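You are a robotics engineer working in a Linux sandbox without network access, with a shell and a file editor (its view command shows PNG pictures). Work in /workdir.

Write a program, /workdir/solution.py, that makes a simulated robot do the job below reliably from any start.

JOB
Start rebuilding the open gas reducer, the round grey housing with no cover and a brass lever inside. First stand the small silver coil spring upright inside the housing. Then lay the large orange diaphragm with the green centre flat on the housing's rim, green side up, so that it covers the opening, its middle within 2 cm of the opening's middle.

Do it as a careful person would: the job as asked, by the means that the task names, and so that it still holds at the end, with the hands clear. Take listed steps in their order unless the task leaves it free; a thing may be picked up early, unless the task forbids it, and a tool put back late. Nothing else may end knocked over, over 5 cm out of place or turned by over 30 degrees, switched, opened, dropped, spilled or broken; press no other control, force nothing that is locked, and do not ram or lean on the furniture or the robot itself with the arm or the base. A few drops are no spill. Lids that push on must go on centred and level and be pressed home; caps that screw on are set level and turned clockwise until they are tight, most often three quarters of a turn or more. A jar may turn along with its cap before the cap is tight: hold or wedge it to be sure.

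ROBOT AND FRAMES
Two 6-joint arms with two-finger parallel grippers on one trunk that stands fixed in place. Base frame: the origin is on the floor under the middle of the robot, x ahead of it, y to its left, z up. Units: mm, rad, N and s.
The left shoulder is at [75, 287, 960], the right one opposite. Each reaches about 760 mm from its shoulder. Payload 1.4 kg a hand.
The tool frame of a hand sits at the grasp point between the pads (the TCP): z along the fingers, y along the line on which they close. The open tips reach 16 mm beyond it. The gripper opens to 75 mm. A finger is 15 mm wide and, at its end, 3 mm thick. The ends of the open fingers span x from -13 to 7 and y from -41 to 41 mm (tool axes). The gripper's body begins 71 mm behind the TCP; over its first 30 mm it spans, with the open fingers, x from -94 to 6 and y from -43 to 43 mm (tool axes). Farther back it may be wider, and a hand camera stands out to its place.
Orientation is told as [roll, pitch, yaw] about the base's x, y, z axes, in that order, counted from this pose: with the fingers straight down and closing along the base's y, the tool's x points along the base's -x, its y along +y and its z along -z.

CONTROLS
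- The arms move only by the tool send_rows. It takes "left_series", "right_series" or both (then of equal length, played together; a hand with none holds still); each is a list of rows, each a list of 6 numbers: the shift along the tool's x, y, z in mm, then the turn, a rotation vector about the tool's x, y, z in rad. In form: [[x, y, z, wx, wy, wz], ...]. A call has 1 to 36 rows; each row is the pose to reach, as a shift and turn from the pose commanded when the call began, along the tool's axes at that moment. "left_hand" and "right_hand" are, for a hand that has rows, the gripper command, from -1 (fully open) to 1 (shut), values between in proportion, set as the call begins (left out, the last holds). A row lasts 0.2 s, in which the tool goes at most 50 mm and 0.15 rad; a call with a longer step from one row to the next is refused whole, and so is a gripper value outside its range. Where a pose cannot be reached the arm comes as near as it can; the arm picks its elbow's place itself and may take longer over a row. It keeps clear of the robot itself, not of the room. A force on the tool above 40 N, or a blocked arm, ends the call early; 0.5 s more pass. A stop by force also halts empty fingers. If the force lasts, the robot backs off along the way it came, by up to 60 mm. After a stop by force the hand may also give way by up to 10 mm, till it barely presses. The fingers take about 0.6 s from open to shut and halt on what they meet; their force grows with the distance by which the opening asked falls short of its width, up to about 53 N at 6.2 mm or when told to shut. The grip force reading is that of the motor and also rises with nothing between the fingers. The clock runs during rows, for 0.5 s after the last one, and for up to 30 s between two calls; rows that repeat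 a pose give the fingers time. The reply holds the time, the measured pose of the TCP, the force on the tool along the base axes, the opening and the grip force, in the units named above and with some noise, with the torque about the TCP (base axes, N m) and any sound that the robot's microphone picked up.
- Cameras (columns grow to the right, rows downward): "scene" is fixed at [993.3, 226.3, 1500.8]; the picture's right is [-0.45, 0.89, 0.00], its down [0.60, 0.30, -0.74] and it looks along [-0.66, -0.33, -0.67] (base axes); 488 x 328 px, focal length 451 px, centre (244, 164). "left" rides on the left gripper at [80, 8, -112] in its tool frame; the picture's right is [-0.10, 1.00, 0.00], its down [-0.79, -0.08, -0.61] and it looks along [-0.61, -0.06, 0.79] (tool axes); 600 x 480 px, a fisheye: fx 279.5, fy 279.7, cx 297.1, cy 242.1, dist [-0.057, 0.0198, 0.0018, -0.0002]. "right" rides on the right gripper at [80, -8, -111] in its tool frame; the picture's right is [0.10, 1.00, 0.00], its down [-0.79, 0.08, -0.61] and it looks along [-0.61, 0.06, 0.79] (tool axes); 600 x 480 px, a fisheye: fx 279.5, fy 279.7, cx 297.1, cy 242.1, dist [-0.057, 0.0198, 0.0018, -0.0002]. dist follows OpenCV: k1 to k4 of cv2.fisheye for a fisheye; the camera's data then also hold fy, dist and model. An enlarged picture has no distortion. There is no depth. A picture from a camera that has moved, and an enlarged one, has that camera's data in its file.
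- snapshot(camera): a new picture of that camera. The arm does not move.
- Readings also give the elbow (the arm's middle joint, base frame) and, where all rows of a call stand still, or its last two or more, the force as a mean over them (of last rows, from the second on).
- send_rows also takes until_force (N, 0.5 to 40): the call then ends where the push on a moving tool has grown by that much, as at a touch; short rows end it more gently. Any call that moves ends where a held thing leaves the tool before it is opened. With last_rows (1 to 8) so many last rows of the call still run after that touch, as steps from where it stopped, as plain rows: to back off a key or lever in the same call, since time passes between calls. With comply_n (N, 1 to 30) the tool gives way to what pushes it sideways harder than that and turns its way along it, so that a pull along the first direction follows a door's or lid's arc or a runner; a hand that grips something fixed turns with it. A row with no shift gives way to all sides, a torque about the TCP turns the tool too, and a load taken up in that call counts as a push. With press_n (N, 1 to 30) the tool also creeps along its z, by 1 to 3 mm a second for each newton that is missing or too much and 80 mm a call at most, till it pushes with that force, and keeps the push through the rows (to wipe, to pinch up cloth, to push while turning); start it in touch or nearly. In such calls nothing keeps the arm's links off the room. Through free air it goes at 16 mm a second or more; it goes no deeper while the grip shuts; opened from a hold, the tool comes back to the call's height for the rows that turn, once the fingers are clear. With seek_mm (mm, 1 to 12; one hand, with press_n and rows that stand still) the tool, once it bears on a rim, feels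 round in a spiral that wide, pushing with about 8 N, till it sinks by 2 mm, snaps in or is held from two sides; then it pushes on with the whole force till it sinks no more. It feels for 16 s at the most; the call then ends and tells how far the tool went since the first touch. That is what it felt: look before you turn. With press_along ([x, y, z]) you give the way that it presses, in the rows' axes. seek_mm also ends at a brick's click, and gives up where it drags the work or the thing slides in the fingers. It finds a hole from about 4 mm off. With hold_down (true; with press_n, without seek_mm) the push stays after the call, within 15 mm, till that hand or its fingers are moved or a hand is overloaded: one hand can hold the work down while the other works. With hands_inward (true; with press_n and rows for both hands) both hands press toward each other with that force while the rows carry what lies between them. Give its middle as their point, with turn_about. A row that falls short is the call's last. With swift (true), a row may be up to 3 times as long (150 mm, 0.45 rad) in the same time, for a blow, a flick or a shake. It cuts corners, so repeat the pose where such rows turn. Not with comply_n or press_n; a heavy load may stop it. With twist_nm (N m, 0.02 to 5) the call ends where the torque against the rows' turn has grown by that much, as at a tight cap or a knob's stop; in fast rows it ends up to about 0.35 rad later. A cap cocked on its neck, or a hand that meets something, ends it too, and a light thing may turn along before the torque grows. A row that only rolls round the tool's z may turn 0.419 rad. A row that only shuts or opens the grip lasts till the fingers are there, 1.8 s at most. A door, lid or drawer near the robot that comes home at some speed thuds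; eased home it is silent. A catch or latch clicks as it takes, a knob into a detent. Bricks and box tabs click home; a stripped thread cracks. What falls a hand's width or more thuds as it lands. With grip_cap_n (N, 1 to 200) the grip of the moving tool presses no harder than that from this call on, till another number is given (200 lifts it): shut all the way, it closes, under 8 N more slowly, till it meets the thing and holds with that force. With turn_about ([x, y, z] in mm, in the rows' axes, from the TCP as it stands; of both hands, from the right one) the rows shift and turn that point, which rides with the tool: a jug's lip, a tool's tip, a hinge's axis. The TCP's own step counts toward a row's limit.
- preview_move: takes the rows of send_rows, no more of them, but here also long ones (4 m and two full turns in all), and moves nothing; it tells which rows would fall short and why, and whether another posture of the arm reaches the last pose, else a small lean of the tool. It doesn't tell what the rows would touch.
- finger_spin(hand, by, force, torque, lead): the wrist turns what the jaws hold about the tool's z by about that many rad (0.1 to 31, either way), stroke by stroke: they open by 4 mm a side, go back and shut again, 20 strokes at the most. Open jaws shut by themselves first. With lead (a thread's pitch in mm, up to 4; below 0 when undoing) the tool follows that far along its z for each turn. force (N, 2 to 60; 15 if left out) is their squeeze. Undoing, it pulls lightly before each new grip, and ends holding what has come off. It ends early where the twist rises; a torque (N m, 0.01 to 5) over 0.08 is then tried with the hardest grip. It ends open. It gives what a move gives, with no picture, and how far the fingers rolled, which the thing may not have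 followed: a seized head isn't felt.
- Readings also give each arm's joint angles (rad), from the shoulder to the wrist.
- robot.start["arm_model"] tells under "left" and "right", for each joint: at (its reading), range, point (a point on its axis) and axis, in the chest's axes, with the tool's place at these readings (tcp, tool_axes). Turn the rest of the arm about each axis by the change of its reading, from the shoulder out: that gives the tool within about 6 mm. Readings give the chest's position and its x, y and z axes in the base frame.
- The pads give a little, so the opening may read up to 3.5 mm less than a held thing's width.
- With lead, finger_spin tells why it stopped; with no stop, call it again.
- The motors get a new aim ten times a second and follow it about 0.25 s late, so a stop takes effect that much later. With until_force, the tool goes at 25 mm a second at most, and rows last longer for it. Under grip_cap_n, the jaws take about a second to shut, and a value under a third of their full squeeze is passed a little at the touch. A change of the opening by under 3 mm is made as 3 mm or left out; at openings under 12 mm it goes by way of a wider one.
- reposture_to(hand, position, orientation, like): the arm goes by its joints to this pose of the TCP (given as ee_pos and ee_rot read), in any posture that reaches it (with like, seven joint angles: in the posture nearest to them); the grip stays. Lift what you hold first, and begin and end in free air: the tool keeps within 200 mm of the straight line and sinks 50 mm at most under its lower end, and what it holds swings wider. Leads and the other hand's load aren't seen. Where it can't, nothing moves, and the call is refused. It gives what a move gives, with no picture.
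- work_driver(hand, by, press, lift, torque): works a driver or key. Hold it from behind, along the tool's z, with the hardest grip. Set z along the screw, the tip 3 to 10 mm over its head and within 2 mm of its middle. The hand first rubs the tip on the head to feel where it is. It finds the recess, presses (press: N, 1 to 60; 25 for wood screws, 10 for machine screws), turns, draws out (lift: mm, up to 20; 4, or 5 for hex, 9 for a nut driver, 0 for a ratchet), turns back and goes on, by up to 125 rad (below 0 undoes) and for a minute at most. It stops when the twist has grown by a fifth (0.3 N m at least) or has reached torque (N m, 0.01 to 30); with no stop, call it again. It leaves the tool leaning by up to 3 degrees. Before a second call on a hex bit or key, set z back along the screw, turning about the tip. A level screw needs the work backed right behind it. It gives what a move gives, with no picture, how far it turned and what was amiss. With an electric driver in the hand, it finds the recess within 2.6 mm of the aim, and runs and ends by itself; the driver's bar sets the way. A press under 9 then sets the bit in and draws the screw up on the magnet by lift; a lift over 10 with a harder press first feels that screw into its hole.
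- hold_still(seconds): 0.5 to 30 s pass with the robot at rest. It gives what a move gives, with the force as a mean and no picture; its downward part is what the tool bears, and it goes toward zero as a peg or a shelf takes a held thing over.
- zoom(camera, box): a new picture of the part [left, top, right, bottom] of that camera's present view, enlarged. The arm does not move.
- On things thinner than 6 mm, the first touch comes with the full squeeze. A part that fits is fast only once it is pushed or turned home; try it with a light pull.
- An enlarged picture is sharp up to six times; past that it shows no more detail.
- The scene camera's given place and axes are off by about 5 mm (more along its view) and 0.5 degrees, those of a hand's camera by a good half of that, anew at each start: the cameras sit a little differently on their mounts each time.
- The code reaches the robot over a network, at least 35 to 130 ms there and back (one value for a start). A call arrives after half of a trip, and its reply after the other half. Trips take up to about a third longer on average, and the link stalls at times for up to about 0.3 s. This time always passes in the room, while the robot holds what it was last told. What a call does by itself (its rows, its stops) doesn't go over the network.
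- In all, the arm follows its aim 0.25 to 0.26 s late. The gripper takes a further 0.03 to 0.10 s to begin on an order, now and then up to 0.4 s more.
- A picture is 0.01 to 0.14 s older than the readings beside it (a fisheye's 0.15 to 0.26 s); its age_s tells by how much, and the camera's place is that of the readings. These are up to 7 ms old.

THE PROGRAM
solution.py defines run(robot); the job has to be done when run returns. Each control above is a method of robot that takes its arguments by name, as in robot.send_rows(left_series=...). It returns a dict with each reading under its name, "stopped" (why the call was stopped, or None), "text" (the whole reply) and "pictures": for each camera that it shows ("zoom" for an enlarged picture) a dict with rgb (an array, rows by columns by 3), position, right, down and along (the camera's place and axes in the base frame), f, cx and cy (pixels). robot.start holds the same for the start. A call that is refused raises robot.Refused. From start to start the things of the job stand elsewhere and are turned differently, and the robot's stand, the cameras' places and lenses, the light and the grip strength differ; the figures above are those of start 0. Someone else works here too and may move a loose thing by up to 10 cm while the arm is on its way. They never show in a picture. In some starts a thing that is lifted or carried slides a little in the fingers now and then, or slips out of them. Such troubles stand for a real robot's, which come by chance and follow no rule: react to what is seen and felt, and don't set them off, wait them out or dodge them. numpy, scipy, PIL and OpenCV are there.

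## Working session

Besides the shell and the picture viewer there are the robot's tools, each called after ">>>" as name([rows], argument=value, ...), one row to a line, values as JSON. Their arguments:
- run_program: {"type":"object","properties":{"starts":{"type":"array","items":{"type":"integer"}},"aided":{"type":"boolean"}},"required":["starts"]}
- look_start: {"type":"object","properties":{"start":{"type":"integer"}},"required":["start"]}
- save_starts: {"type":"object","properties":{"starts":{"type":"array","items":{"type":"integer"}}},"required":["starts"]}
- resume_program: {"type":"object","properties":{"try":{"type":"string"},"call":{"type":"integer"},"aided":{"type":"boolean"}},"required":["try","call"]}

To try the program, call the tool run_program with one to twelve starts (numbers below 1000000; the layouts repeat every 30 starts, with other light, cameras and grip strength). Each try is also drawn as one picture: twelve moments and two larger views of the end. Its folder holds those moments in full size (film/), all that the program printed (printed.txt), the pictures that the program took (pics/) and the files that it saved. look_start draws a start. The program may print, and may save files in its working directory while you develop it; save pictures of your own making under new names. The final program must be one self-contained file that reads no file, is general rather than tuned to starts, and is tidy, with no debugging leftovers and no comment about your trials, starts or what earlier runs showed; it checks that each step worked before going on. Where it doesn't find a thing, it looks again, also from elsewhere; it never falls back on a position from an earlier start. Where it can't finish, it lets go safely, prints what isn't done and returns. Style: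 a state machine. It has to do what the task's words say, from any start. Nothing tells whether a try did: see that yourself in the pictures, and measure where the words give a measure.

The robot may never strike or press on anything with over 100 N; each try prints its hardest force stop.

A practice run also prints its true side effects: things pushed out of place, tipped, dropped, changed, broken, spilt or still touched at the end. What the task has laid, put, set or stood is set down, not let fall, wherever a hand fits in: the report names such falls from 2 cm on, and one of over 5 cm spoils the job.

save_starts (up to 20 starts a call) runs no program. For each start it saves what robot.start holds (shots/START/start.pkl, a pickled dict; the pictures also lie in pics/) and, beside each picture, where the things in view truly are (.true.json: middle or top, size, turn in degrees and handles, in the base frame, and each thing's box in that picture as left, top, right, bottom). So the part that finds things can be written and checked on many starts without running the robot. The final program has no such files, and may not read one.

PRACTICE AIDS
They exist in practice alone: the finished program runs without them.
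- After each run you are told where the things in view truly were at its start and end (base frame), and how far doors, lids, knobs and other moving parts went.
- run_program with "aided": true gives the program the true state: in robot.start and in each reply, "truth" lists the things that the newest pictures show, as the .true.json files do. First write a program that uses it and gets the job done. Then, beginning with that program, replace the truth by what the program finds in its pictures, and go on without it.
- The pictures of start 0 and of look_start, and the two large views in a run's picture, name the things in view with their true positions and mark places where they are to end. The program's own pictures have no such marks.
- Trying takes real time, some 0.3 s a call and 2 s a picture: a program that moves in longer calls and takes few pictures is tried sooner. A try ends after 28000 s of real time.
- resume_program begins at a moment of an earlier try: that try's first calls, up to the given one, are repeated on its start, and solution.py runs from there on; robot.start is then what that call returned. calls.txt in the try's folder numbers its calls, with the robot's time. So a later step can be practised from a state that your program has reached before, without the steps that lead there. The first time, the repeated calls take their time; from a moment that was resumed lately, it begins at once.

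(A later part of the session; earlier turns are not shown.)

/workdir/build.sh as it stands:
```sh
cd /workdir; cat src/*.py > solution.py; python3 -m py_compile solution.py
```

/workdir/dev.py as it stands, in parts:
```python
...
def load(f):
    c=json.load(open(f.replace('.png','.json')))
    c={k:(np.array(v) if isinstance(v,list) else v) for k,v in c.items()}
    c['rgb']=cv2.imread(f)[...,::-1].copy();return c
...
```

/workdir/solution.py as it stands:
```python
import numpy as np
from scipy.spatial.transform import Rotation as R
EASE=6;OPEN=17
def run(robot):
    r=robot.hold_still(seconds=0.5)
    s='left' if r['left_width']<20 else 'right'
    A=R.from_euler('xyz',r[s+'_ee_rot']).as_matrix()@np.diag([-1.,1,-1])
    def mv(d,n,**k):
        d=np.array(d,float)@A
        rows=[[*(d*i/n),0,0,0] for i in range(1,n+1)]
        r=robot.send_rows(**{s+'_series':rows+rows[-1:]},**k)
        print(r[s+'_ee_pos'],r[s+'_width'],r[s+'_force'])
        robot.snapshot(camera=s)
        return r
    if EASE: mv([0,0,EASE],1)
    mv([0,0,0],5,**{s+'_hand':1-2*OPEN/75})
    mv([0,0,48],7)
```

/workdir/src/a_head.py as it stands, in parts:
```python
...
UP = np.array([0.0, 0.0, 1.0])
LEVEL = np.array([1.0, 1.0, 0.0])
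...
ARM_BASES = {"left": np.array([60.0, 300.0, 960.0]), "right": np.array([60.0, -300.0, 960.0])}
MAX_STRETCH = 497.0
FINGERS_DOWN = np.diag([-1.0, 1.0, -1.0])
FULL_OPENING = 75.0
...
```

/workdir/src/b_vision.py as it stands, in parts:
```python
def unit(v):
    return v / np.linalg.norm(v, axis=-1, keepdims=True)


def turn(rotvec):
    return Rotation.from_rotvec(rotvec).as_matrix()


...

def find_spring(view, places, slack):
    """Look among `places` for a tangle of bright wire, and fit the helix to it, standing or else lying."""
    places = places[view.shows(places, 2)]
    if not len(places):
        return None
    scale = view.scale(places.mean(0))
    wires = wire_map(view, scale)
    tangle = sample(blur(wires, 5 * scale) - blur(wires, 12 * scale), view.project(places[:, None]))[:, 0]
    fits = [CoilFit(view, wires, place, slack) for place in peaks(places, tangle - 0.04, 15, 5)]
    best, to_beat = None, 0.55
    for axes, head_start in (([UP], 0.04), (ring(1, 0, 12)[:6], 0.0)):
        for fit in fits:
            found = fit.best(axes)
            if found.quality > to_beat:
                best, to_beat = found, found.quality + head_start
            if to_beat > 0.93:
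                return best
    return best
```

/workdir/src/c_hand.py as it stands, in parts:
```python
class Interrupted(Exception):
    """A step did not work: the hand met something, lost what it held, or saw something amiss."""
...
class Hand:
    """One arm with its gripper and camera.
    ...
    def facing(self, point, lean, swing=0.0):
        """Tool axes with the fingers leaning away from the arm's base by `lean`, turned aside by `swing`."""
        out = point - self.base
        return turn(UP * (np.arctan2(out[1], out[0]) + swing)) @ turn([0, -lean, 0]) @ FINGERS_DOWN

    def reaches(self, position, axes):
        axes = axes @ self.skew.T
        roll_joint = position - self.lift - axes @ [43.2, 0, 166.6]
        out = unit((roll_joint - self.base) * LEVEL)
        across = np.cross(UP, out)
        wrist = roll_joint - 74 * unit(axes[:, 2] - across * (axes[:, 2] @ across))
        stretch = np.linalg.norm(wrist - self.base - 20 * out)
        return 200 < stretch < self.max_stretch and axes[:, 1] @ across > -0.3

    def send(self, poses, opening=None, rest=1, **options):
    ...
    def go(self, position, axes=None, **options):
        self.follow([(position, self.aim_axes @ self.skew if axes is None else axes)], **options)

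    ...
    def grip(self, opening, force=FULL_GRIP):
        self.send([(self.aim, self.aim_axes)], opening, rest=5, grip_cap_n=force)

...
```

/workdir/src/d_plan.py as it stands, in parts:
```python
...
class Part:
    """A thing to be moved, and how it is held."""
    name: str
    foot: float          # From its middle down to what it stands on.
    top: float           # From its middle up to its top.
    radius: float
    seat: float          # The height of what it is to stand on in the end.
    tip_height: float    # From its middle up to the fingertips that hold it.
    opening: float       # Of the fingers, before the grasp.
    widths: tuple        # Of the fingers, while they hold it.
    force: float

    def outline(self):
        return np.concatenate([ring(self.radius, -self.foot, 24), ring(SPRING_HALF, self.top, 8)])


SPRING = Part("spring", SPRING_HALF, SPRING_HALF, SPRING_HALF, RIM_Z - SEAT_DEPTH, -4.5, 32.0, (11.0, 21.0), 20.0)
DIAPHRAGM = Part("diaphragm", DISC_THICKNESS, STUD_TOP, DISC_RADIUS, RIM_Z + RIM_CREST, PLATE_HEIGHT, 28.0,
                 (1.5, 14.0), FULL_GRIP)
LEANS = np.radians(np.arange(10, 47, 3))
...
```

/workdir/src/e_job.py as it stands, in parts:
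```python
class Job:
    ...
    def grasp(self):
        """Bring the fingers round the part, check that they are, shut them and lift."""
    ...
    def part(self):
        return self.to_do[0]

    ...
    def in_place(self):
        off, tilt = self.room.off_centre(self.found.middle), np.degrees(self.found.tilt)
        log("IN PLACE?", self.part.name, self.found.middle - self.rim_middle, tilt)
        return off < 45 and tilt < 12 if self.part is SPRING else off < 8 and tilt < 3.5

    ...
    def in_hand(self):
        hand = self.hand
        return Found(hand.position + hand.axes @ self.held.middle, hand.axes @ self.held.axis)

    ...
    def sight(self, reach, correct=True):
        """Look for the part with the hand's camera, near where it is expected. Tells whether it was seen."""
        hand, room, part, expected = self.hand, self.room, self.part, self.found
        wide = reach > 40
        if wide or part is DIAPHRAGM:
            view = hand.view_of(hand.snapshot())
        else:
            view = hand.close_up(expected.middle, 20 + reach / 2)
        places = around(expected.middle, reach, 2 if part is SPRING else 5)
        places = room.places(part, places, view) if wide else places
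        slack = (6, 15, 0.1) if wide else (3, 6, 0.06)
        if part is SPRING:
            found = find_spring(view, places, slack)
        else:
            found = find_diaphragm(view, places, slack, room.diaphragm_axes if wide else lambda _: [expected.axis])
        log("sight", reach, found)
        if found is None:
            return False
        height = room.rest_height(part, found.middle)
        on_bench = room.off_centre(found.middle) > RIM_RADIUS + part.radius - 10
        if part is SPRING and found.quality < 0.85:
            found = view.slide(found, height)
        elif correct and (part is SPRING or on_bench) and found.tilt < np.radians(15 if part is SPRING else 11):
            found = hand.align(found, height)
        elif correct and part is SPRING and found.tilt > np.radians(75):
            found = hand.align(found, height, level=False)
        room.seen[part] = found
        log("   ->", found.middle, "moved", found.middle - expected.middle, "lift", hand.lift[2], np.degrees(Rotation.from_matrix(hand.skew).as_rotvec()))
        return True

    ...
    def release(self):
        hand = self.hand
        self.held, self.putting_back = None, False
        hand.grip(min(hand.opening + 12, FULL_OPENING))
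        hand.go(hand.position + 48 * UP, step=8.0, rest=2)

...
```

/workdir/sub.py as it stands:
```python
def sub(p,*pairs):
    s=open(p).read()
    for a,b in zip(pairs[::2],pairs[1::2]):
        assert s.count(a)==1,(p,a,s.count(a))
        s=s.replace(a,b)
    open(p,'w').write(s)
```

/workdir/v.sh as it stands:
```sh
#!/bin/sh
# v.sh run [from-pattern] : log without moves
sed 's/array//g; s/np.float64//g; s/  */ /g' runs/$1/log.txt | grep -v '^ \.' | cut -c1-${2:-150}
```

View /workdir/pics/m.png

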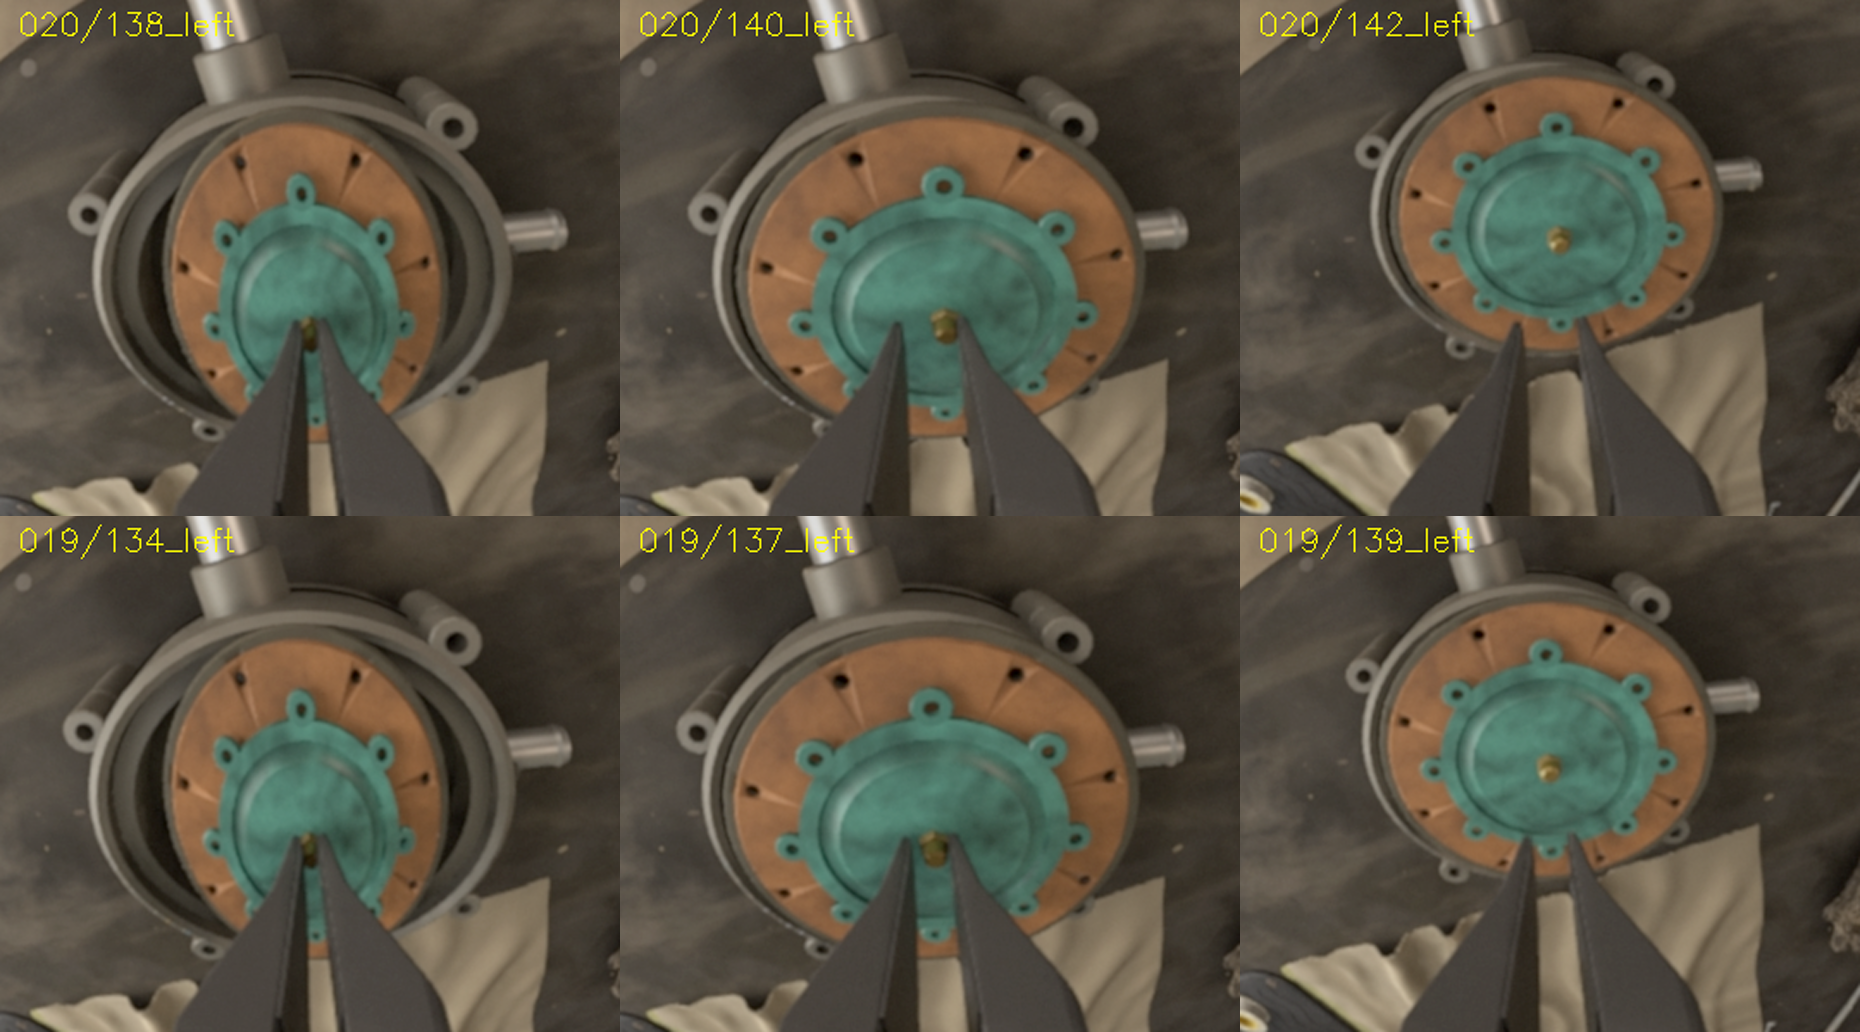

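```bash
cd /workdir && python3 - <<'E'
from sub import sub
sub('src/d_plan.py',
'''    opening: float       # Of the fingers, before the grasp.
''','''    opening: float       # Of the fingers, before the grasp.
    play: float          # By how much they open to let go.
''',
'-4.5, 32.0, (11.0, 21.0), 20.0)','-4.5, 32.0, 12.0, (11.0, 21.0), 20.0)',
'PLATE_HEIGHT, 28.0,\n','PLATE_HEIGHT, 28.0, 7.5,\n')
sub('src/e_job.py','hand.grip(min(hand.opening + 12, FULL_OPENING))','hand.grip(min(max(hand.opening, 4) + self.part.play, FULL_OPENING))',
'off < 8 and tilt < 3.5','off < 10 and tilt < 3.3')
E
cat > src/g_sab.py <<'E'


KINDS = ["bench"]
_Job = Job


class Job(_Job):
    done_once = False

    def drop(self, turn_by, swing, rise):
        hand = self.hand
        axes = turn(UP * swing) @ hand.axes @ turn([0, turn_by, 0])
        hand.go(hand.position + rise * UP)
        hand.go(self.in_hand().middle - axes @ self.held.middle, axes, rest=2)
        hand.grip(40)
        hand.grip(0)
        raise Interrupted("PRACTICE DROP")

    def pick(self):
        self.rng = np.random.default_rng(int(self.robot.start["pictures"]["scene"]["rgb"].sum()))
        return KINDS[self.rng.integers(len(KINDS))]

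    def carry(self):
        kind = self.pick()
        if not self.done_once and kind == "bench" and self.part is SPRING:
            self.done_once = True
            self.drop(0.9 * (1 if self.move.lean < 0.3 else -1) * -1, self.rng.uniform(-1, 1), 12)
        return super().carry()

    def line_up(self):
        kind = self.pick()
        if not self.done_once and kind == "inside" and self.part is SPRING:
            self.done_once = True
            self.drop(0.7, self.rng.uniform(-1, 1), 0)
        if not self.done_once and kind == "plain" and self.part is SPRING:
            self.done_once = True
            self.drop(0.0, 0.0, 0)
        if not self.done_once and kind == "disc" and self.part is DIAPHRAGM:
            self.done_once = True
            a = self.rng.uniform(-2.8, -0.3)
            self.hand.go(self.hand.position + self.rng.uniform(20, 110) * np.array([-abs(np.cos(a)), np.sin(a), 0]))
            self.drop(0.0, 0.0, 0)
        return super().line_up()
E
sh build.sh; python3 - <<'E'
from lib import *
A=turn([0,-0.4,0])@FINGERS_DOWN
print(A[:,2],(A@turn([0,0.9,0]))[:,2])
E
```

```text
[ 0.39  0.   -0.92] [-0.48  0.   -0.88]
```

```bash
cd /workdir && python3 - <<'E'
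from sub import sub
sub('src/g_sab.py','''            self.drop(0.9 * (1 if self.move.lean < 0.3 else -1) * -1, self.rng.uniform(-1, 1), 12)
''','''            h = self.hand
            h.go(h.position + 15 * UP)
            out = (h.position - h.base) * LEVEL
            h.go(h.position - unit(out) * max(np.linalg.norm(out) - 400, 0))
            self.drop(0.9, self.rng.uniform(-1, 1), -5)
''','''        hand.go(hand.position + rise * UP)
''','''        hand.go(hand.position + rise * UP, rest=0)
''')
E
sh build.sh
```

```text
(no output)
```

>>> run_program(starts=[6,11,15], aided=true)

```text
start 6: the program ran to its end; ended at 354 s after 230 calls; force stops 0; side effects: idle spring tipped; idle spring on the floor; idle spring was dropped, not set down; picture: runs/021_start6/film.png
truly, at the start (base frame, mm): idle spring middle [444.0, 12.0, 808.0], turned 24.0 degrees; reducer two top [512.0, 176.0, 830.0], turned 83.0 degrees; orange diaphragm middle [495.0, -195.0, 808.0], turned -36.0 degrees; open reducer rim top [512.0, 176.0, 854.0], turned 118.0 degrees; reducer valve lever middle [511.0, 164.0, 840.0], turned to -0.0 degrees (shut 0.0, open 14.0); flat gas reducer middle [508.0, 193.0, 827.0], turned 83.0 degrees
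truly, at the end (base frame, mm): reducer two top [510.0, 176.0, 830.0], turned 83.0 degrees; orange diaphragm middle [495.0, -195.0, 808.0], turned -36.0 degrees; open reducer rim top [510.0, 176.0, 854.0], turned 118.0 degrees; reducer valve lever middle [509.0, 164.0, 840.0], turned to -0.0 degrees (shut 0.0, open 14.0); flat gas reducer middle [506.0, 193.0, 827.0], turned 83.0 degrees; teal solenoid coil middle [695.0, -352.0, 825.0], turned -125.0 degrees; hex key middle [675.0, -481.0, 807.0], turned -88.0 degrees
truly, parts that move: reducer valve lever turns from 0 (shut) to 14 (open) degrees: -0 at the start, -0 to -0 on the way, -0 at the end; probe rod slides from -85 (shut) to 0 (open) mm: -0 at the start, -0 to -0 on the way, -0 at the end
Trouble in carry: PRACTICE DROP
Trouble in survey: the arm fell short
Trouble in close_in: the arm fell short
Trouble in approach: the arm fell short
No way is left to move the spring.
Not done: the spring is not in its place.
Not done: the diaphragm is not in its place.

start 11: the program ran to its end; ended at 439 s after 492 calls; force stops 0; side effects: idle spring tipped; idle spring on the floor; reducer two was pushed out of place; idle spring was dropped, not set down; idle spring was let fall 67 cm into its place; picture: runs/021_start11/film.png
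truly, at the start (base frame, mm): idle spring middle [445.0, -78.0, 808.0], turned -149.0 degrees; reducer two top [467.0, 111.0, 830.0], turned -63.0 degrees; orange diaphragm middle [496.0, -275.0, 808.0], turned 25.0 degrees; open reducer rim top [467.0, 111.0, 854.0], turned -28.0 degrees; reducer valve lever middle [462.0, 121.0, 840.0], turned to -0.0 degrees (shut 0.0, open 14.0); flat gas reducer middle [480.0, 100.0, 827.0], turned -63.0 degrees
truly, at the end (base frame, mm): reducer two top [518.0, 84.0, 830.0], turned -30.0 degrees; orange diaphragm middle [496.0, -275.0, 808.0], turned 25.0 degrees; open reducer rim top [518.0, 84.0, 854.0], turned 5.0 degrees; reducer valve lever middle [508.0, 90.0, 840.0], turned to -0.0 degrees (shut 0.0, open 14.0); flat gas reducer middle [535.0, 81.0, 827.0], turned -30.0 degrees; thread tape spool middle [695.0, -290.0, 813.0], turned -80.0 degrees; teal solenoid coil middle [695.0, -402.0, 825.0], turned -125.0 degrees
truly, parts that move: reducer valve lever turns from 0 (shut) to 14 (open) degrees: -0 at the start, -0 to -0 on the way, -0 at the end; vice screw bar turns from 0 (shut) to 200 (open) degrees: 0 at the start, 0 to 0 on the way, 0 at the end
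Trouble in carry: PRACTICE DROP
Trouble in recover: the arm fell short
Trouble in survey: the arm fell short
Not all of the things are to be seen.
Not done: the spring is not in its place.
Not done: the diaphragm is not in its place.

start 15: the program ran to its end; ended at 259 s after 220 calls; force stops 0; side effects: idle spring tipped; idle spring on the floor; idle spring was dropped, not set down; picture: runs/021_start15/film.png
truly, at the start (base frame, mm): idle spring middle [402.0, -114.0, 808.0], turned -88.0 degrees; reducer two top [492.0, 134.0, 830.0], turned -117.0 degrees; orange diaphragm middle [476.0, -246.0, 808.0], turned -126.0 degrees; open reducer rim top [492.0, 134.0, 854.0], turned -82.0 degrees; reducer valve lever middle [497.0, 145.0, 840.0], turned to -0.0 degrees (shut 0.0, open 14.0); flat gas reducer middle [491.0, 117.0, 827.0], turned -117.0 degrees
truly, at the end (base frame, mm): reducer two top [492.0, 134.0, 830.0], turned -117.0 degrees; orange diaphragm middle [476.0, -246.0, 808.0], turned -126.0 degrees; open reducer rim top [492.0, 134.0, 854.0], turned -82.0 degrees; reducer valve lever middle [497.0, 145.0, 840.0], turned to -0.0 degrees (shut 0.0, open 14.0); flat gas reducer middle [491.0, 117.0, 827.0], turned -117.0 degrees; teal solenoid coil middle [695.0, -352.0, 825.0], turned -125.0 degrees
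truly, parts that move: reducer valve lever turns from 0 (shut) to 14 (open) degrees: -0 at the start, -0 to -0 on the way, -0 at the end; probe rod slides from -85 (shut) to 0 (open) mm: -0 at the start, -0 to -0 on the way, -0 at the end
Trouble in carry: PRACTICE DROP
Trouble in survey: the arm fell short
Trouble in close_in: the arm fell short
No way is left to move the spring.
Not done: the spring is not in its place.
Not done: the diaphragm is not in its place.
```

```bash
cd /workdir && ./v.sh 021_start11 140 | grep -v "^ ->" | sed -n 18,90p; grep -A12 "STATE carry" runs/021_start11/log.txt | head -16 | cut -c1-220
```

```text
gripped [-1.44 0. 10.9 ] [-0.36 0.01 -0.93]
STATE carry spring left
TROUBLE PRACTICE DROP
STATE recover spring left
TROUBLE the arm fell short
STATE recover spring left
STATE survey spring left
TROUBLE the arm fell short
STATE recover spring left
STATE survey spring left
scan rim <[460.28 104.59 860.22] ax[0.01 0.01 1. ] q0.53> cover None
scan dia <[ 487.82 -291.79 805.07] ax[0.01 0.01 1. ] q0.55> <[ 487.96 -293.61 803. ] ax[0.01 0.01 1. ] q0.55>
scan spring None
scan spring None
scan spring None
scan spring None
scan spring None
scan spring None
scan spring None
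scan spring None
scan spring None
scan spring None
scan spring None
scan spring None
scan spring None
scan spring None
scan spring None
scan spring None
scan spring None
scan spring None
scan spring None
scan spring None
scan spring None
scan spring None
scan spring None
scan spring None
scan spring None
scan spring None
STATE scout spring left
scan rim <[465.18 106.78 847.27] ax[-0. -0.01 1. ] q0.38> cover None
scan dia None <[ 487.96 -293.61 803. ] ax[0.01 0.01 1. ] q0.55>
scan spring None
scan spring None
scan spring None
scan spring None
scan spring None
scan spring None
scan spring None
scan spring None
scan spring None
scan spring None
scan spring None
scan spring None
scan spring None
scan spring None
scan spring None
scan spring None
scan spring None
scan spring None
scan spring None
scan spring None
scan spring None
scan spring None
scan spring None
scan spring None
scan rim <[453.22 113.76 849.76] ax[-0.02 0.02 1. ] q0.33> cover <[ 502.12 -272.72 804.22] ax[-0.04 0. 1. ] q0.50>
scan dia <[ 502.12 -272.72 804.22] ax[-0.04 0. 1. ] q0.50> <[ 502.97 -272.61 803. ] ax[-0.04 0. 1. ] q0.50>
scan spring None
scan spring None
scan spring None
scan spring None
scan spring None
scan spring None
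STATE carry spring left
   .27 t31.6 l 2 [435.4, -78.8, 839.6] w 16.1 f [4.4, -3.5, -1.4] 
   .28 t33.6 l 7 [340.2, 16.0, 837.1] w 16.1 f [2.9, -3.7, -0.2] 
   .29 t34.4 l 1 [340.5, 15.3, 833.9] w 16.1 f [3.6, -3.3, 0.5] 
   .30 t36.8 l 13 [346.9, 9.5, 837.1] w 16.1 f [-7.3, 7.5, -0.6]  left hand out of reach, approached as far as the arm can: row 9 (row 9: joint 4 at its end (1 is at the shoulder); short by 1.0 mm and 0.052 rad)
   .31 t39.6 l 6 [347.4, 9.0, 837.2] w 40.2 f [-0.1, -0.1, -0.4]  heard: thud, thud
   .32 t41.6 l 6 [347.4, 9.1, 837.1] w 0.0 f [-0.3, -0.8, -0.2] 
TROUBLE PRACTICE DROP
STATE recover spring left
   .33 t43.6 l 6 [347.4, 9.2, 837.1] w 16.1 f [0.2, 0.0, 0.4] 
   .34 t44.8 l 9 [342.3, 14.0, 839.3] w 16.1 f [5.5, -4.8, -1.0]  left hand out of reach, approached as far as the arm can: row 3 (row 3: joint 4 at its end (1 is at the shoulder); short by 8.0 mm and 0.0 rad)
TROUBLE the arm fell short
STATE recover spring left
```

View /workdir/runs/021_start11/film.png

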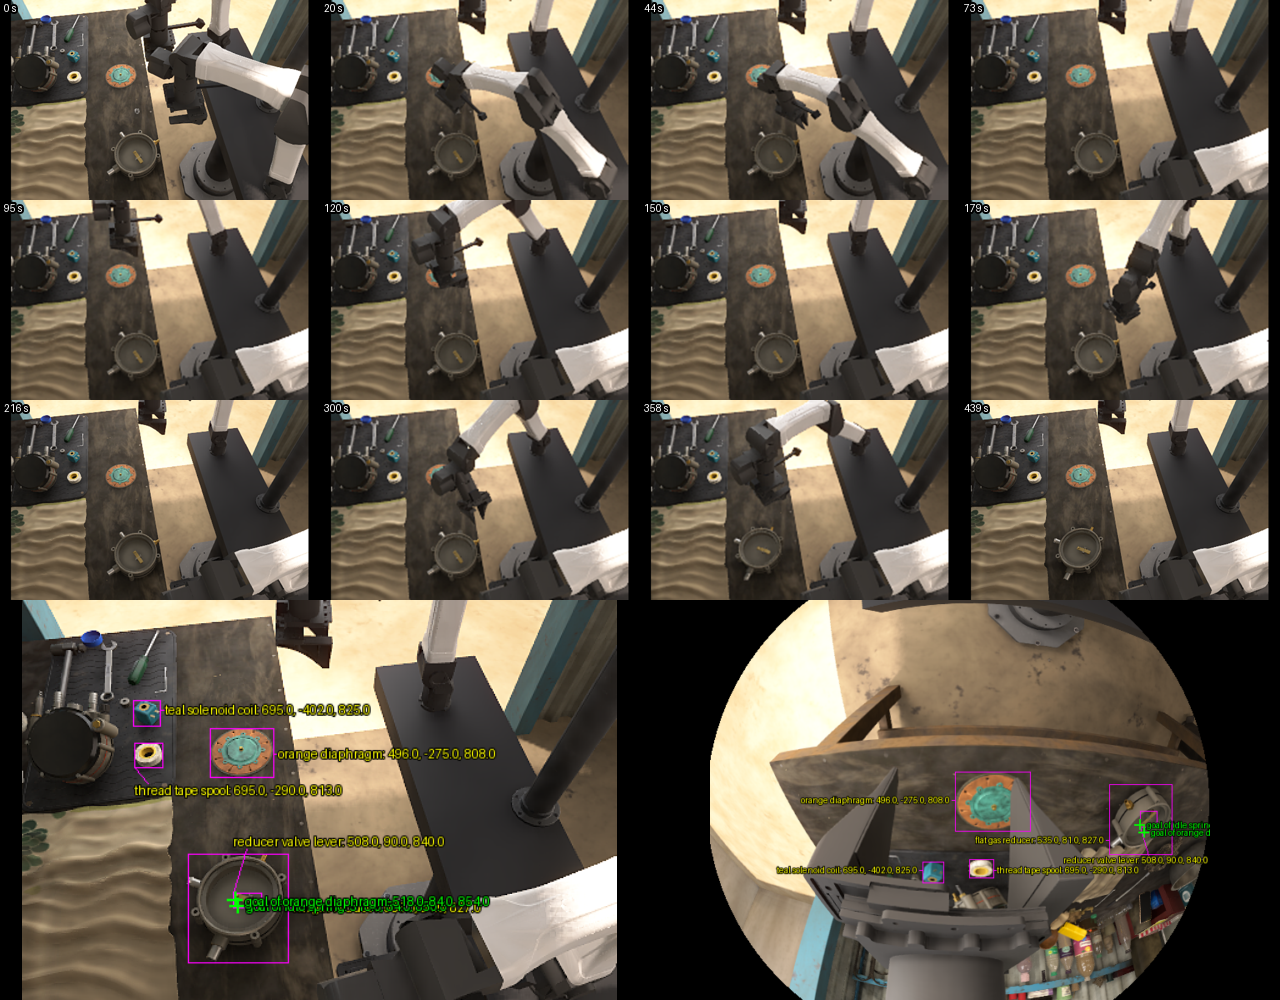

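```bash
cd /workdir && for s in 11 6 15; do echo == $s; ./v.sh 021_start$s 140 | grep -v "^ ->" | sed -n '/PRACTICE/,$p' | grep -E "spring <|^sight|TROUBLE|grasp|plan \(" | head -32; done; cat kin.py | head -60
```

```text
== 11
TROUBLE PRACTICE DROP
TROUBLE the arm fell short
TROUBLE the arm fell short
scan spring <[393.74 51.58 797.45] ax[-0.51 0.86 0.03] q0.59>
plan ('right', (2.82648722338956), ([46. , 73.38]), ([425.47, -33.62, 808.5 ]))
sight 150 None
scan spring <[537.76 58.97 807.35] ax[-0.18 -0.1 0.98] q0.56>
plan ('right', (3.097303459872845), ([46., 45.]), ([440.47, -48.62, 808.5 ]))
sight 150 <[512.95 53.97 808.11] ax[ 0.61 -0.79 0.09] q0.59>
plan ('left', (4.156690366590293), ([ 40. , -23.88]), ([440.47, -33.62, 808.5 ]))
sight 150 <[377.18 34.09 796.3 ] ax[-0.09 0.09 0.99] q0.57>
plan ('right', (1.4881501914855395), ([ 31., -15.]), None)
sight 150 <[491.48 184.16 711.54] ax[ 0.5 -0.87 0.02] q0.68>
plan ('right', (2.905521662997001), ([37. , 70.57]), ([425.47, -48.62, 808.5 ]))
sight 150 <[383.1 90.41 810.34] ax[-0.03 -0.04 1. ] q0.56>
plan ('left', (2.02196953337798), ([10., 0.]), None)
sight 150 <[501.6 -16.45 806.51] ax[0.12 0.06 0.99] q0.65>
plan ('right', (0.5410520681182421), ([31., 0.]), None)
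sight 150 None
scan spring <[393.72 51.18 801.53] ax[-0.47 0.88 0.02] q0.56>
plan ('right', (2.9379587576744743), ([46. , 71.43]), ([425.47, -33.62, 808.5 ]))
sight 150 <[382.84 90.23 818.3 ] ax[ 0.03 -0.07 1. ] q0.58>
plan ('left', (1.8271724345349905), ([10., 0.]), None)
sight 150 <[539.09 -49.03 788.6 ] ax[0.16 0.15 0.98] q0.62>
plan ('left', (0.5934119456780721), ([28., 30.]), None)
sight 150 None
== 6
TROUBLE PRACTICE DROP
TROUBLE the arm fell short
scan spring <[408.99 153.7 799.14] ax[ 0.15 -0.09 0.98] q0.61>
plan ('right', (2.0122684074298016), ([46., 30.]), ([458.17, 40.75, 808.5 ]))
sight 150 <[418.03 307.79 788.47] ax[ 0.85 -0.52 0.07] q0.62>
plan ('left', (0.41987983815055235), ([ 46. , -23.86]), ([458.17, 55.75, 808.5 ]))
sight 150 <[431.04 161.14 801.43] ax[-0.58 0.8 0.17] q0.72>
plan ('left', (2.522429864072891), ([ 46. , -34.31]), ([458.17, 55.75, 808.5 ]))
sight 150 <[432.69 152.43 802.43] ax[-0.48 0.86 0.16] q0.70>
TROUBLE the arm fell short
scan spring <[405.01 155.17 798.43] ax[ 0.14 -0.09 0.99] q0.59>
plan ('right', (1.967286834035872), ([46., 15.]), ([458.17, 40.75, 808.5 ]))
sight 150 None
scan spring <[405.08 155.15 798.67] ax[ 0.14 -0.09 0.99] q0.58>
plan ('right', (1.9711617597663547), ([46., 15.]), ([458.17, 40.75, 808.5 ]))
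sight 150 None
scan spring <[409.46 153.07 802.5 ] ax[ 0.17 -0.1 0.98] q0.57>
plan ('right', (1.978162548130006), ([46., 15.]), ([458.17, 40.75, 808.5 ]))
sight 150 None
scan spring <[404.79 155.24 798.38] ax[ 0.14 -0.08 0.99] q0.60>
plan ('right', (1.9673158350666986), ([46., 15.]), ([458.17, 40.75, 808.5 ]))
sight 150 None
scan spring <[403.35 155.86 796.97] ax[ 0.14 -0.09 0.99] q0.59>
plan ('right', (1.9625714415576012), ([46., 15.]), ([458.17, 40.75, 808.5 ]))
sight 150 None
scan spring <[404.61 155.36 798.2 ] ax[ 0.13 -0.09 0.99] q0.59>
plan ('right', (1.9704834132132807), ([46., 15.]), ([458.17, 40.75, 808.5 ]))
sight 150 None
scan spring <[404.81 155.18 798.3 ] ax[ 0.14 -0.09 0.99] q0.61>
plan ('right', (1.9669622913655136), ([46., 15.]), ([458.17, 40.75, 808.5 ]))
sight 150 None
scan spring <[404.24 155.53 797.91] ax[ 0.13 -0.08 0.99] q0.58>
== 15
TROUBLE PRACTICE DROP
TROUBLE the arm fell short
scan spring <[ 369.38 -383.91 794.08] ax[-0.08 -1. 0.03] q0.61>
plan ('right', (0.5122950586176491), ([-29. , -80.42]), ([ 418.39, -376.38, 808.5 ]))
sight 150 None
scan spring <[436.91 42.63 804.26] ax[-0.84 0.54 0.05] q0.55>
plan ('left', (1.6726831933110726), ([34. , 1.02]), ([418.39, 253.62, 808.5 ]))
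sight 150 None
scan spring <[370.15 -55.25 795.32] ax[0.06 0.06 1. ] q0.58>
plan ('left', (0.17453292519943295), ([10., 0.]), None)
sight 150 <[ 450.7 -229.75 786.53] ax[0.5 0.86 0.11] q0.58>
plan ('right', (2.158556815510771), ([-23. , 44.64]), ([ 433.39, -121.38, 808.5 ]))
sight 150 <[ 514.95 -200.74 766.07] ax[ 0.05 -0.08 1. ] q0.59>
plan ('right', (2.5386775861626907), ([19., 0.]), ([418.39, -31.38, 808.5 ]))
sight 150 <[ 493.64 -212.62 690.96] ax[0.15 0.99 0. ] q0.59>
plan ('right', (2.1758911375493843), ([-29. , 70.35]), ([ 433.39, -121.38, 808.5 ]))
sight 150 <[ 447.79 -172.99 695.82] ax[ 0.93 -0.36 0.04] q0.59>
TROUBLE the arm fell short
scan spring <[432.91 40.6 802.31] ax[-1. 0.04 0.01] q0.55>
plan ('right', (1.670845646773376), ([ 46. , -44.38]), ([433.39, -16.38, 808.5 ]))
sight 150 <[546.5 62.84 774.32] ax[-1. 0.05 0.03] q0.62>
plan ('right', (2.4712389468174507), ([ 46. , -42.99]), ([448.39, -16.38, 808.5 ]))
sight 150 <[565.76 172.14 810.99] ax[ 0.02 -0.15 0.99] q0.57>
plan ('left', (3.0778550257622483), ([ 25., -45.]), None)
sight 150 <[625.12 52.26 756.46] ax[-0.45 0.83 0.34] q0.55>
plan ('left', (3.2687453921856933), ([ 40. , -41.89]), ([418.39, 253.62, 808.5 ]))
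sight 150 <[616.61 65.56 773.88] ax[-0.7 0.47 0.53] q0.56>
sight 20 None
plan ('left', (3.566917207542802), ([ 40. , -13.61]), ([418.39, 253.62, 808.5 ]))
sight 150 <[575.26 -73.15 785.51] ax[0.04 0.99 0.15] q0.66>
import numpy as np, pickle, json
from scipy.spatial.transform import Rotation as Rot
R0=np.diag([-1.,1,-1])
def fk(m,q):
    R=np.eye(3);p=np.zeros(3);pts=[];ax=[]
    for a,pt,d in zip(np.array(m['axis']),np.array(m['point']),np.array(q)-m['at']):
        pts.append(R@pt+p);ax.append(R@a)
        if not a.any(): continue
        Ri=Rot.from_rotvec(a/np.linalg.norm(a)*d).as_matrix()
        p=R@(pt-Ri@pt)+p;R=R@Ri
    return R@np.array(m['tcp'])+p+[0,0,960],R@np.array(m['tool_axes']).T,np.array(pts)+[0,0,960],np.array(ax)
if __name__=='__main__':
    d=pickle.load(open('shots/0/start.pkl','rb'))
    m=d['arm_model']['right']
    for q4 in (1.45,2.,2.5,2.7,2.8,2.9,3.05):
        q=list(m['at']);q[3]=q4
        p,R,pts,ax=fk(m,q);print(q4,np.linalg.norm(pts[4]-pts[1]))
    def need(r,z,L=500):
        for th in range(0,80):
            t=np.radians(th)
            h=r-20-(240.6*np.sin(t)-43*np.cos(t));v=z+240.6*np.cos(t)+43*np.sin(t)-960
            if np.hypot(h,v)<L: return th
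        return 99
    for s in range(30):
        t={x['name']:x for x in json.load(open(f'shots/{s}/pics/000_scene.true.json'))['things']}
        o=[]
        for n,k,z in (('idle spring','centre',850),('orange diaphragm','centre',850),('open reducer rim','top',890)):
            p=t[n][k]
            o.append([need(np.hypot(p[0]-60,p[1]-y),z) for y in (300,-300)])
        print(s,o,'spring',min(max(o[0][i],o[2][i]) for i in (0,1)),'dia',min(max(o[1][i],o[2][i]) for i in (0,1)))
```

```bash
cd /workdir && python3 - <<'E'
from kin import *
np.set_printoptions(precision=3,suppress=True,linewidth=160)
for k in (0,7):
    d=pickle.load(open(f'shots/{k}/start.pkl','rb'))
    m=d['arm_model']['left']
    for kk in m: print(kk,np.array(m[kk]).round(3).tolist())
    print(d['chest position'] if 'chest position' in d else [x for x in d])
E
cat runs/01[56]*/log.txt | grep -E "scan spring <|sight .*<" | grep -v -E "q0\.[345]" | awk '{k=$1" "$2; if($1=="scan")k="scan"; q=$NF; sub(/.*q/,"",q); sub(/>/,"",q); a[k]=a[k]" "q} END{for(k in a)print k":",a[k]}' | python3 -c "
import sys
for l in sys.stdin:
    k,v=l.split(':');v=sorted(map(float,v.split()));print(k,len(v),v[:12],v[len(v)//2])"
```

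```text
at [0.714, 0.185, 0.0, 1.497, 1.456, 1.576, 0.712]
range [[-2.583, 3.019], [-1.536, 2.059], [0.0, 0.0], [0.035, 3.054], [-1.536, 1.536], [0.035, 3.107], [-2.059, 2.059]]
point [[60.0, 300.0, -40.9], [75.1, 286.9, 0.0], [75.1, 286.9, 0.0], [111.8, 255.1, 259.5], [300.8, 91.2, 292.0], [330.8, 65.1, 218.1], [301.2, 91.0, 182.7]]
axis [[0.0, 0.0, -1.0], [0.655, 0.756, 0.0], [0.0, 0.0, 0.0], [0.655, 0.756, 0.0], [0.655, 0.756, 0.0], [0.756, -0.655, 0.004], [-0.006, -0.001, 1.0]]
scan 14 [0.86, 0.87, 0.89, 0.89, 0.9, 0.9, 0.9, 0.91, 0.92, 0.92, 0.94, 0.94] 0.91
sight 10 17 [0.78, 0.84, 0.84, 0.86, 0.87, 0.88, 0.89, 0.89, 0.89, 0.89, 0.89, 0.91] 0.89
sight 20 51 [0.84, 0.86, 0.87, 0.88, 0.88, 0.89, 0.89, 0.89, 0.9, 0.9, 0.9, 0.91] 0.94
sight 150 28 [0.64, 0.78, 0.81, 0.82, 0.82, 0.84, 0.84, 0.84, 0.85, 0.85, 0.86, 0.86] 0.87Traceback (most recent call last):
  File "<stdin>", line 6, in <module>
numpy._core._exceptions._UFuncOutputCastingError: Cannot cast ufunc 'multiply' output from dtype('float64') to dtype('bool') with casting rule 'same_kind'
```

```bash
cd /workdir && python3 - <<'E'
from sub import sub
sub('src/c_hand.py',
'''        wrist = roll_joint - 74 * unit(axes[:, 2] - across * (axes[:, 2] @ across))
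        stretch = np.linalg.norm(wrist - self.base - 20 * out)
        return 200 < stretch < self.max_stretch and axes[:, 1] @ across > -0.3
''','''        pitch = np.arctan2(axes[2, 2], axes[:, 2] @ out)
        wrist = roll_joint - self.base - 20 * out - 74 * (np.cos(pitch) * out + np.sin(pitch) * UP)
        stretch = np.linalg.norm(wrist)
        forearm_pitch = np.arcsin(wrist[2] / stretch) - np.arccos(min(stretch / ARM_LENGTH, 1))
        return (200 < stretch < self.max_stretch and forearm_pitch - pitch < MAX_WRIST_BEND
                and axes[:, 1] @ across > -0.3)
''')
sub('src/a_head.py','MAX_STRETCH = 497.0\n','ARM_LENGTH = 516.0\nMAX_STRETCH = 497.0\nMAX_WRIST_BEND = np.radians(99)\n')
sub('src/b_vision.py',
'''def find_spring(view, places, slack):
''','''def find_spring(view, places, slack, least_quality=0.77):
''','best, to_beat = None, 0.55','best, to_beat = None, least_quality')
sub('src/e_job.py',
'''            found = find_spring(view, places, slack)
''','''            found = find_spring(view, places, slack, 0.77 if wide else 0.65)
''')
sub('src/g_sab.py','''            out = (h.position - h.base) * LEVEL
            h.go(h.position - unit(out) * max(np.linalg.norm(out) - 400, 0))
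            self.drop(0.9, self.rng.uniform(-1, 1), -5)
''','''            self.drop(1.0 * self.rng.choice([-1, 1]), self.rng.uniform(-.5, .5), 0)
''','hand.axes @ turn([0, turn_by, 0])','hand.axes @ turn([turn_by, 0, 0])')
E
sh build.sh; python3 - <<'E'
from lib import *
class R: pass
r=R(); r.start=pickle.load(open('shots/0/start.pkl','rb'))
h=Hand(r,'left')
for rr in (340,380,420,460):
    p=np.array([60+rr,300,850.])
    print(rr,[(sw,[l for l in range(-41,50,3) if h.reaches(p,h.facing(p,np.radians(l),np.radians(sw)))][:1]) for sw in (-90,-60,-30,0,30,60,90)])
E
```

```text
340 [(-90, [-41]), (-60, [-38]), (-30, [-26]), (0, [-23]), (30, [-26]), (60, [-38]), (90, [-41])]
380 [(-90, [-41]), (-60, [-32]), (-30, [-17]), (0, [-14]), (30, [-17]), (60, [-32]), (90, [-41])]
420 [(-90, [-41]), (-60, [-20]), (-30, [-11]), (0, [-8]), (30, [-11]), (60, [-20]), (90, [-41])]
460 [(-90, [-41]), (-60, [-5]), (-30, [1]), (0, [1]), (30, [1]), (60, [-5]), (90, [-41])]
```

>>> run_program(starts=[6,11,15], aided=true)

```text
start 6: the program ran to its end; ended at 259 s after 191 calls; force stops 0; side effects: none; picture: runs/022_start6/film.png
truly, at the start (base frame, mm): idle spring middle [444.0, 12.0, 808.0], turned 24.0 degrees; reducer two top [512.0, 176.0, 830.0], turned 83.0 degrees; orange diaphragm middle [495.0, -195.0, 808.0], turned -36.0 degrees; open reducer rim top [512.0, 176.0, 854.0], turned 118.0 degrees; reducer valve lever middle [511.0, 164.0, 840.0], turned to -0.0 degrees (shut 0.0, open 14.0); flat gas reducer middle [508.0, 193.0, 827.0], turned 83.0 degrees
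truly, at the end (base frame, mm): reducer two top [512.0, 176.0, 830.0], turned 83.0 degrees; orange diaphragm middle [510.0, 180.0, 863.0], turned 12.0 degrees; open reducer rim top [512.0, 176.0, 854.0], turned 118.0 degrees; flat gas reducer middle [508.0, 193.0, 827.0], turned 83.0 degrees; teal solenoid coil middle [695.0, -352.0, 825.0], turned -125.0 degrees; hex key middle [675.0, -481.0, 807.0], turned -88.0 degrees; thread tape spool middle [695.0, -240.0, 813.0], turned -80.0 degrees
truly, parts that move: reducer valve lever turns from 0 (shut) to 14 (open) degrees: -0 at the start, -0 to -0 on the way, -0 at the end
Trouble in carry: PRACTICE DROP
Trouble in survey: the arm fell short
Done: the spring stands in the housing and the diaphragm lies on its rim.

start 11: the program ran to its end; ended at 158 s after 113 calls; force stops 0; side effects: none; picture: runs/022_start11/film.png
truly, at the start (base frame, mm): idle spring middle [445.0, -78.0, 808.0], turned -149.0 degrees; reducer two top [467.0, 111.0, 830.0], turned -63.0 degrees; orange diaphragm middle [496.0, -275.0, 808.0], turned 25.0 degrees; open reducer rim top [467.0, 111.0, 854.0], turned -28.0 degrees; reducer valve lever middle [462.0, 121.0, 840.0], turned to -0.0 degrees (shut 0.0, open 14.0); flat gas reducer middle [480.0, 100.0, 827.0], turned -63.0 degrees
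truly, at the end (base frame, mm): idle spring middle [497.0, 112.0, 838.0], turned -82.0 degrees; reducer two top [467.0, 111.0, 830.0], turned -63.0 degrees; orange diaphragm middle [463.0, 113.0, 863.0], turned 71.0 degrees; open reducer rim top [467.0, 111.0, 854.0], turned -28.0 degrees; reducer valve lever middle [462.0, 121.0, 840.0], turned to -0.0 degrees (shut 0.0, open 14.0); flat gas reducer middle [480.0, 100.0, 827.0], turned -63.0 degrees; thread tape spool middle [695.0, -290.0, 813.0], turned -80.0 degrees; teal solenoid coil middle [695.0, -402.0, 825.0], turned -125.0 degrees
truly, parts that move: reducer valve lever turns from 0 (shut) to 14 (open) degrees: -0 at the start, -0 to -0 on the way, -0 at the end
Trouble in carry: PRACTICE DROP
Trouble in survey: the arm fell short
Done: the spring stands in the housing and the diaphragm lies on its rim.

start 15: the program ran to its end; ended at 229 s after 162 calls; force stops 0; side effects: none; picture: runs/022_start15/film.png
truly, at the start (base frame, mm): idle spring middle [402.0, -114.0, 808.0], turned -88.0 degrees; reducer two top [492.0, 134.0, 830.0], turned -117.0 degrees; orange diaphragm middle [476.0, -246.0, 808.0], turned -126.0 degrees; open reducer rim top [492.0, 134.0, 854.0], turned -82.0 degrees; reducer valve lever middle [497.0, 145.0, 840.0], turned to -0.0 degrees (shut 0.0, open 14.0); flat gas reducer middle [491.0, 117.0, 827.0], turned -117.0 degrees
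truly, at the end (base frame, mm): reducer two top [492.0, 134.0, 830.0], turned -117.0 degrees; orange diaphragm middle [491.0, 131.0, 863.0], turned -84.0 degrees; open reducer rim top [492.0, 134.0, 854.0], turned -82.0 degrees; flat gas reducer middle [491.0, 117.0, 827.0], turned -117.0 degrees; teal solenoid coil middle [695.0, -352.0, 825.0], turned -125.0 degrees; hex key middle [675.0, -481.0, 807.0], turned -88.0 degrees
truly, parts that move: reducer valve lever turns from 0 (shut) to 14 (open) degrees: -0 at the start, -0 to -0 on the way, -0 at the end
Trouble in carry: PRACTICE DROP
Trouble in survey: the arm fell short
Done: the spring stands in the housing and the diaphragm lies on its rim.
```

```bash
cd /workdir && for s in 6 11 15; do echo == $s; sed -n '/PRACTICE/,/IN PLACE/p' runs/022_start$s/log.txt | sed 's/array//g; s/np.float64//g; s/  */ /g'| grep -E "spring <|^sight|TROUBLE|gripped|plan \(|move \(|touch|down|IN PL|reach" | cut -c1-200 | head -32; done
```

```text
== 6
TROUBLE PRACTICE DROP
 .35 t47.3 l 9 [424.6, -0.4, 868.1] w 16.0 f [1.0, 0.3, -2.2] left hand out of reach, approached as far as the arm can: row 7 (row 7: joint 4 at its end (1 is at the shoulder); short by 8.0 mm and 0.0
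TROUBLE the arm fell short
scan spring <[445.5 15.34 808.12] ax[ 0.08 -0.03 1. ] q0.88>
plan ('left', (0.17453292519943295), ([10., 0.]), None)
sight 150 <[440.93 4.63 809.68] ax[-0. -0.02 1. ] q0.88>
move ('left', (0.17453292519943295), ([10., 0.]), None)
sight 20 <[442.91 3.56 807.06] ax[-0. 0.02 1. ] q0.97>
sight 20 <[442.07 4.76 808.56] ax[ 0.01 -0. 1. ] q0.97>
down [-0.12 0.12 0.57]
sight 10 <[440.62 3.16 808.31] ax[0. 0.01 1. ] q0.90>
gripped [-0.08 0. 13.01] [-0.19 0.02 -0.98]
STATE set_down spring left
touch [ 0.68 0.08 -1.59]
sight 20 <[491.9 184.87 834.51] ax[-0.05 -0. 1. ] q0.89>
IN PLACE? spring [-25.43 11.65 -14.3 ] 0.0
== 11
TROUBLE PRACTICE DROP
TROUBLE the arm fell short
scan spring <[441.1 -70.9 816.05] ax[-0. 0.01 1. ] q0.94>
plan ('left', (0.33161255787892263), ([19., 0.]), None)
sight 150 <[444.15 -70.62 808.35] ax[ 0.01 -0.01 1. ] q0.94>
move ('left', (0.3839724354387525), ([22., 0.]), None)
sight 20 <[446.55 -70.59 807.59] ax[-0.01 0.02 1. ] q0.97>
sight 20 <[445.17 -70.77 808.92] ax[ 0. -0. 1.] q0.97>
down [0.01 0.77 0.22]
sight 10 <[443.96 -71.52 808.26] ax[0.01 0.01 1. ] q0.90>
gripped [ 1.2 0. 13.36] [-0.39 0.01 -0.92]
STATE set_down spring left
touch [ 1.86 -1.05 -3.59]
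sight 20 <[496.82 106.74 838.05] ax[-0. -0. 1.] q0.89>
IN PLACE? spring [ 29.1 1.84 -14.3 ] 0.0
== 15
TROUBLE PRACTICE DROP
 .49 t65.5 l 9 [421.8, -55.2, 872.4] w 16.1 f [-0.9, -1.0, -0.7] left hand out of reach, approached as far as the arm can: row 7 (row 7: joint 4 at its end (1 is at the shoulder); short by 8.0 mm and 
TROUBLE the arm fell short
scan spring <[443.8 -39.55 811.65] ax[ 0. -0.02 1. ] q0.93>
plan ('left', (0.2792526803190927), ([13., 15.]), None)
sight 150 <[433.31 -47.41 805.35] ax[ 0.02 -0.01 1. ] q0.85>
move ('left', (0.2792526803190927), ([16., 0.]), None)
sight 20 <[432.44 -47.93 809.92] ax[-0.01 0.01 1. ] q0.97>
sight 20 <[431.46 -46.96 809.03] ax[-0. -0. 1.] q0.97>
down [0.11 0.23 0.41]
sight 10 <[431.36 -46.66 807.98] ax[0. 0.01 1. ] q0.93>
gripped [ 0.49 0. 13.57] [-0.27 -0. -0.96]
STATE set_down spring left
touch [ 0.24 -0.63 -3.43]
sight 20 <[521.22 122.2 836.96] ax[ 0. -0.01 1. ] q0.90>
IN PLACE? spring [ 28.97 -9.27 -14.3 ] 0.0
```

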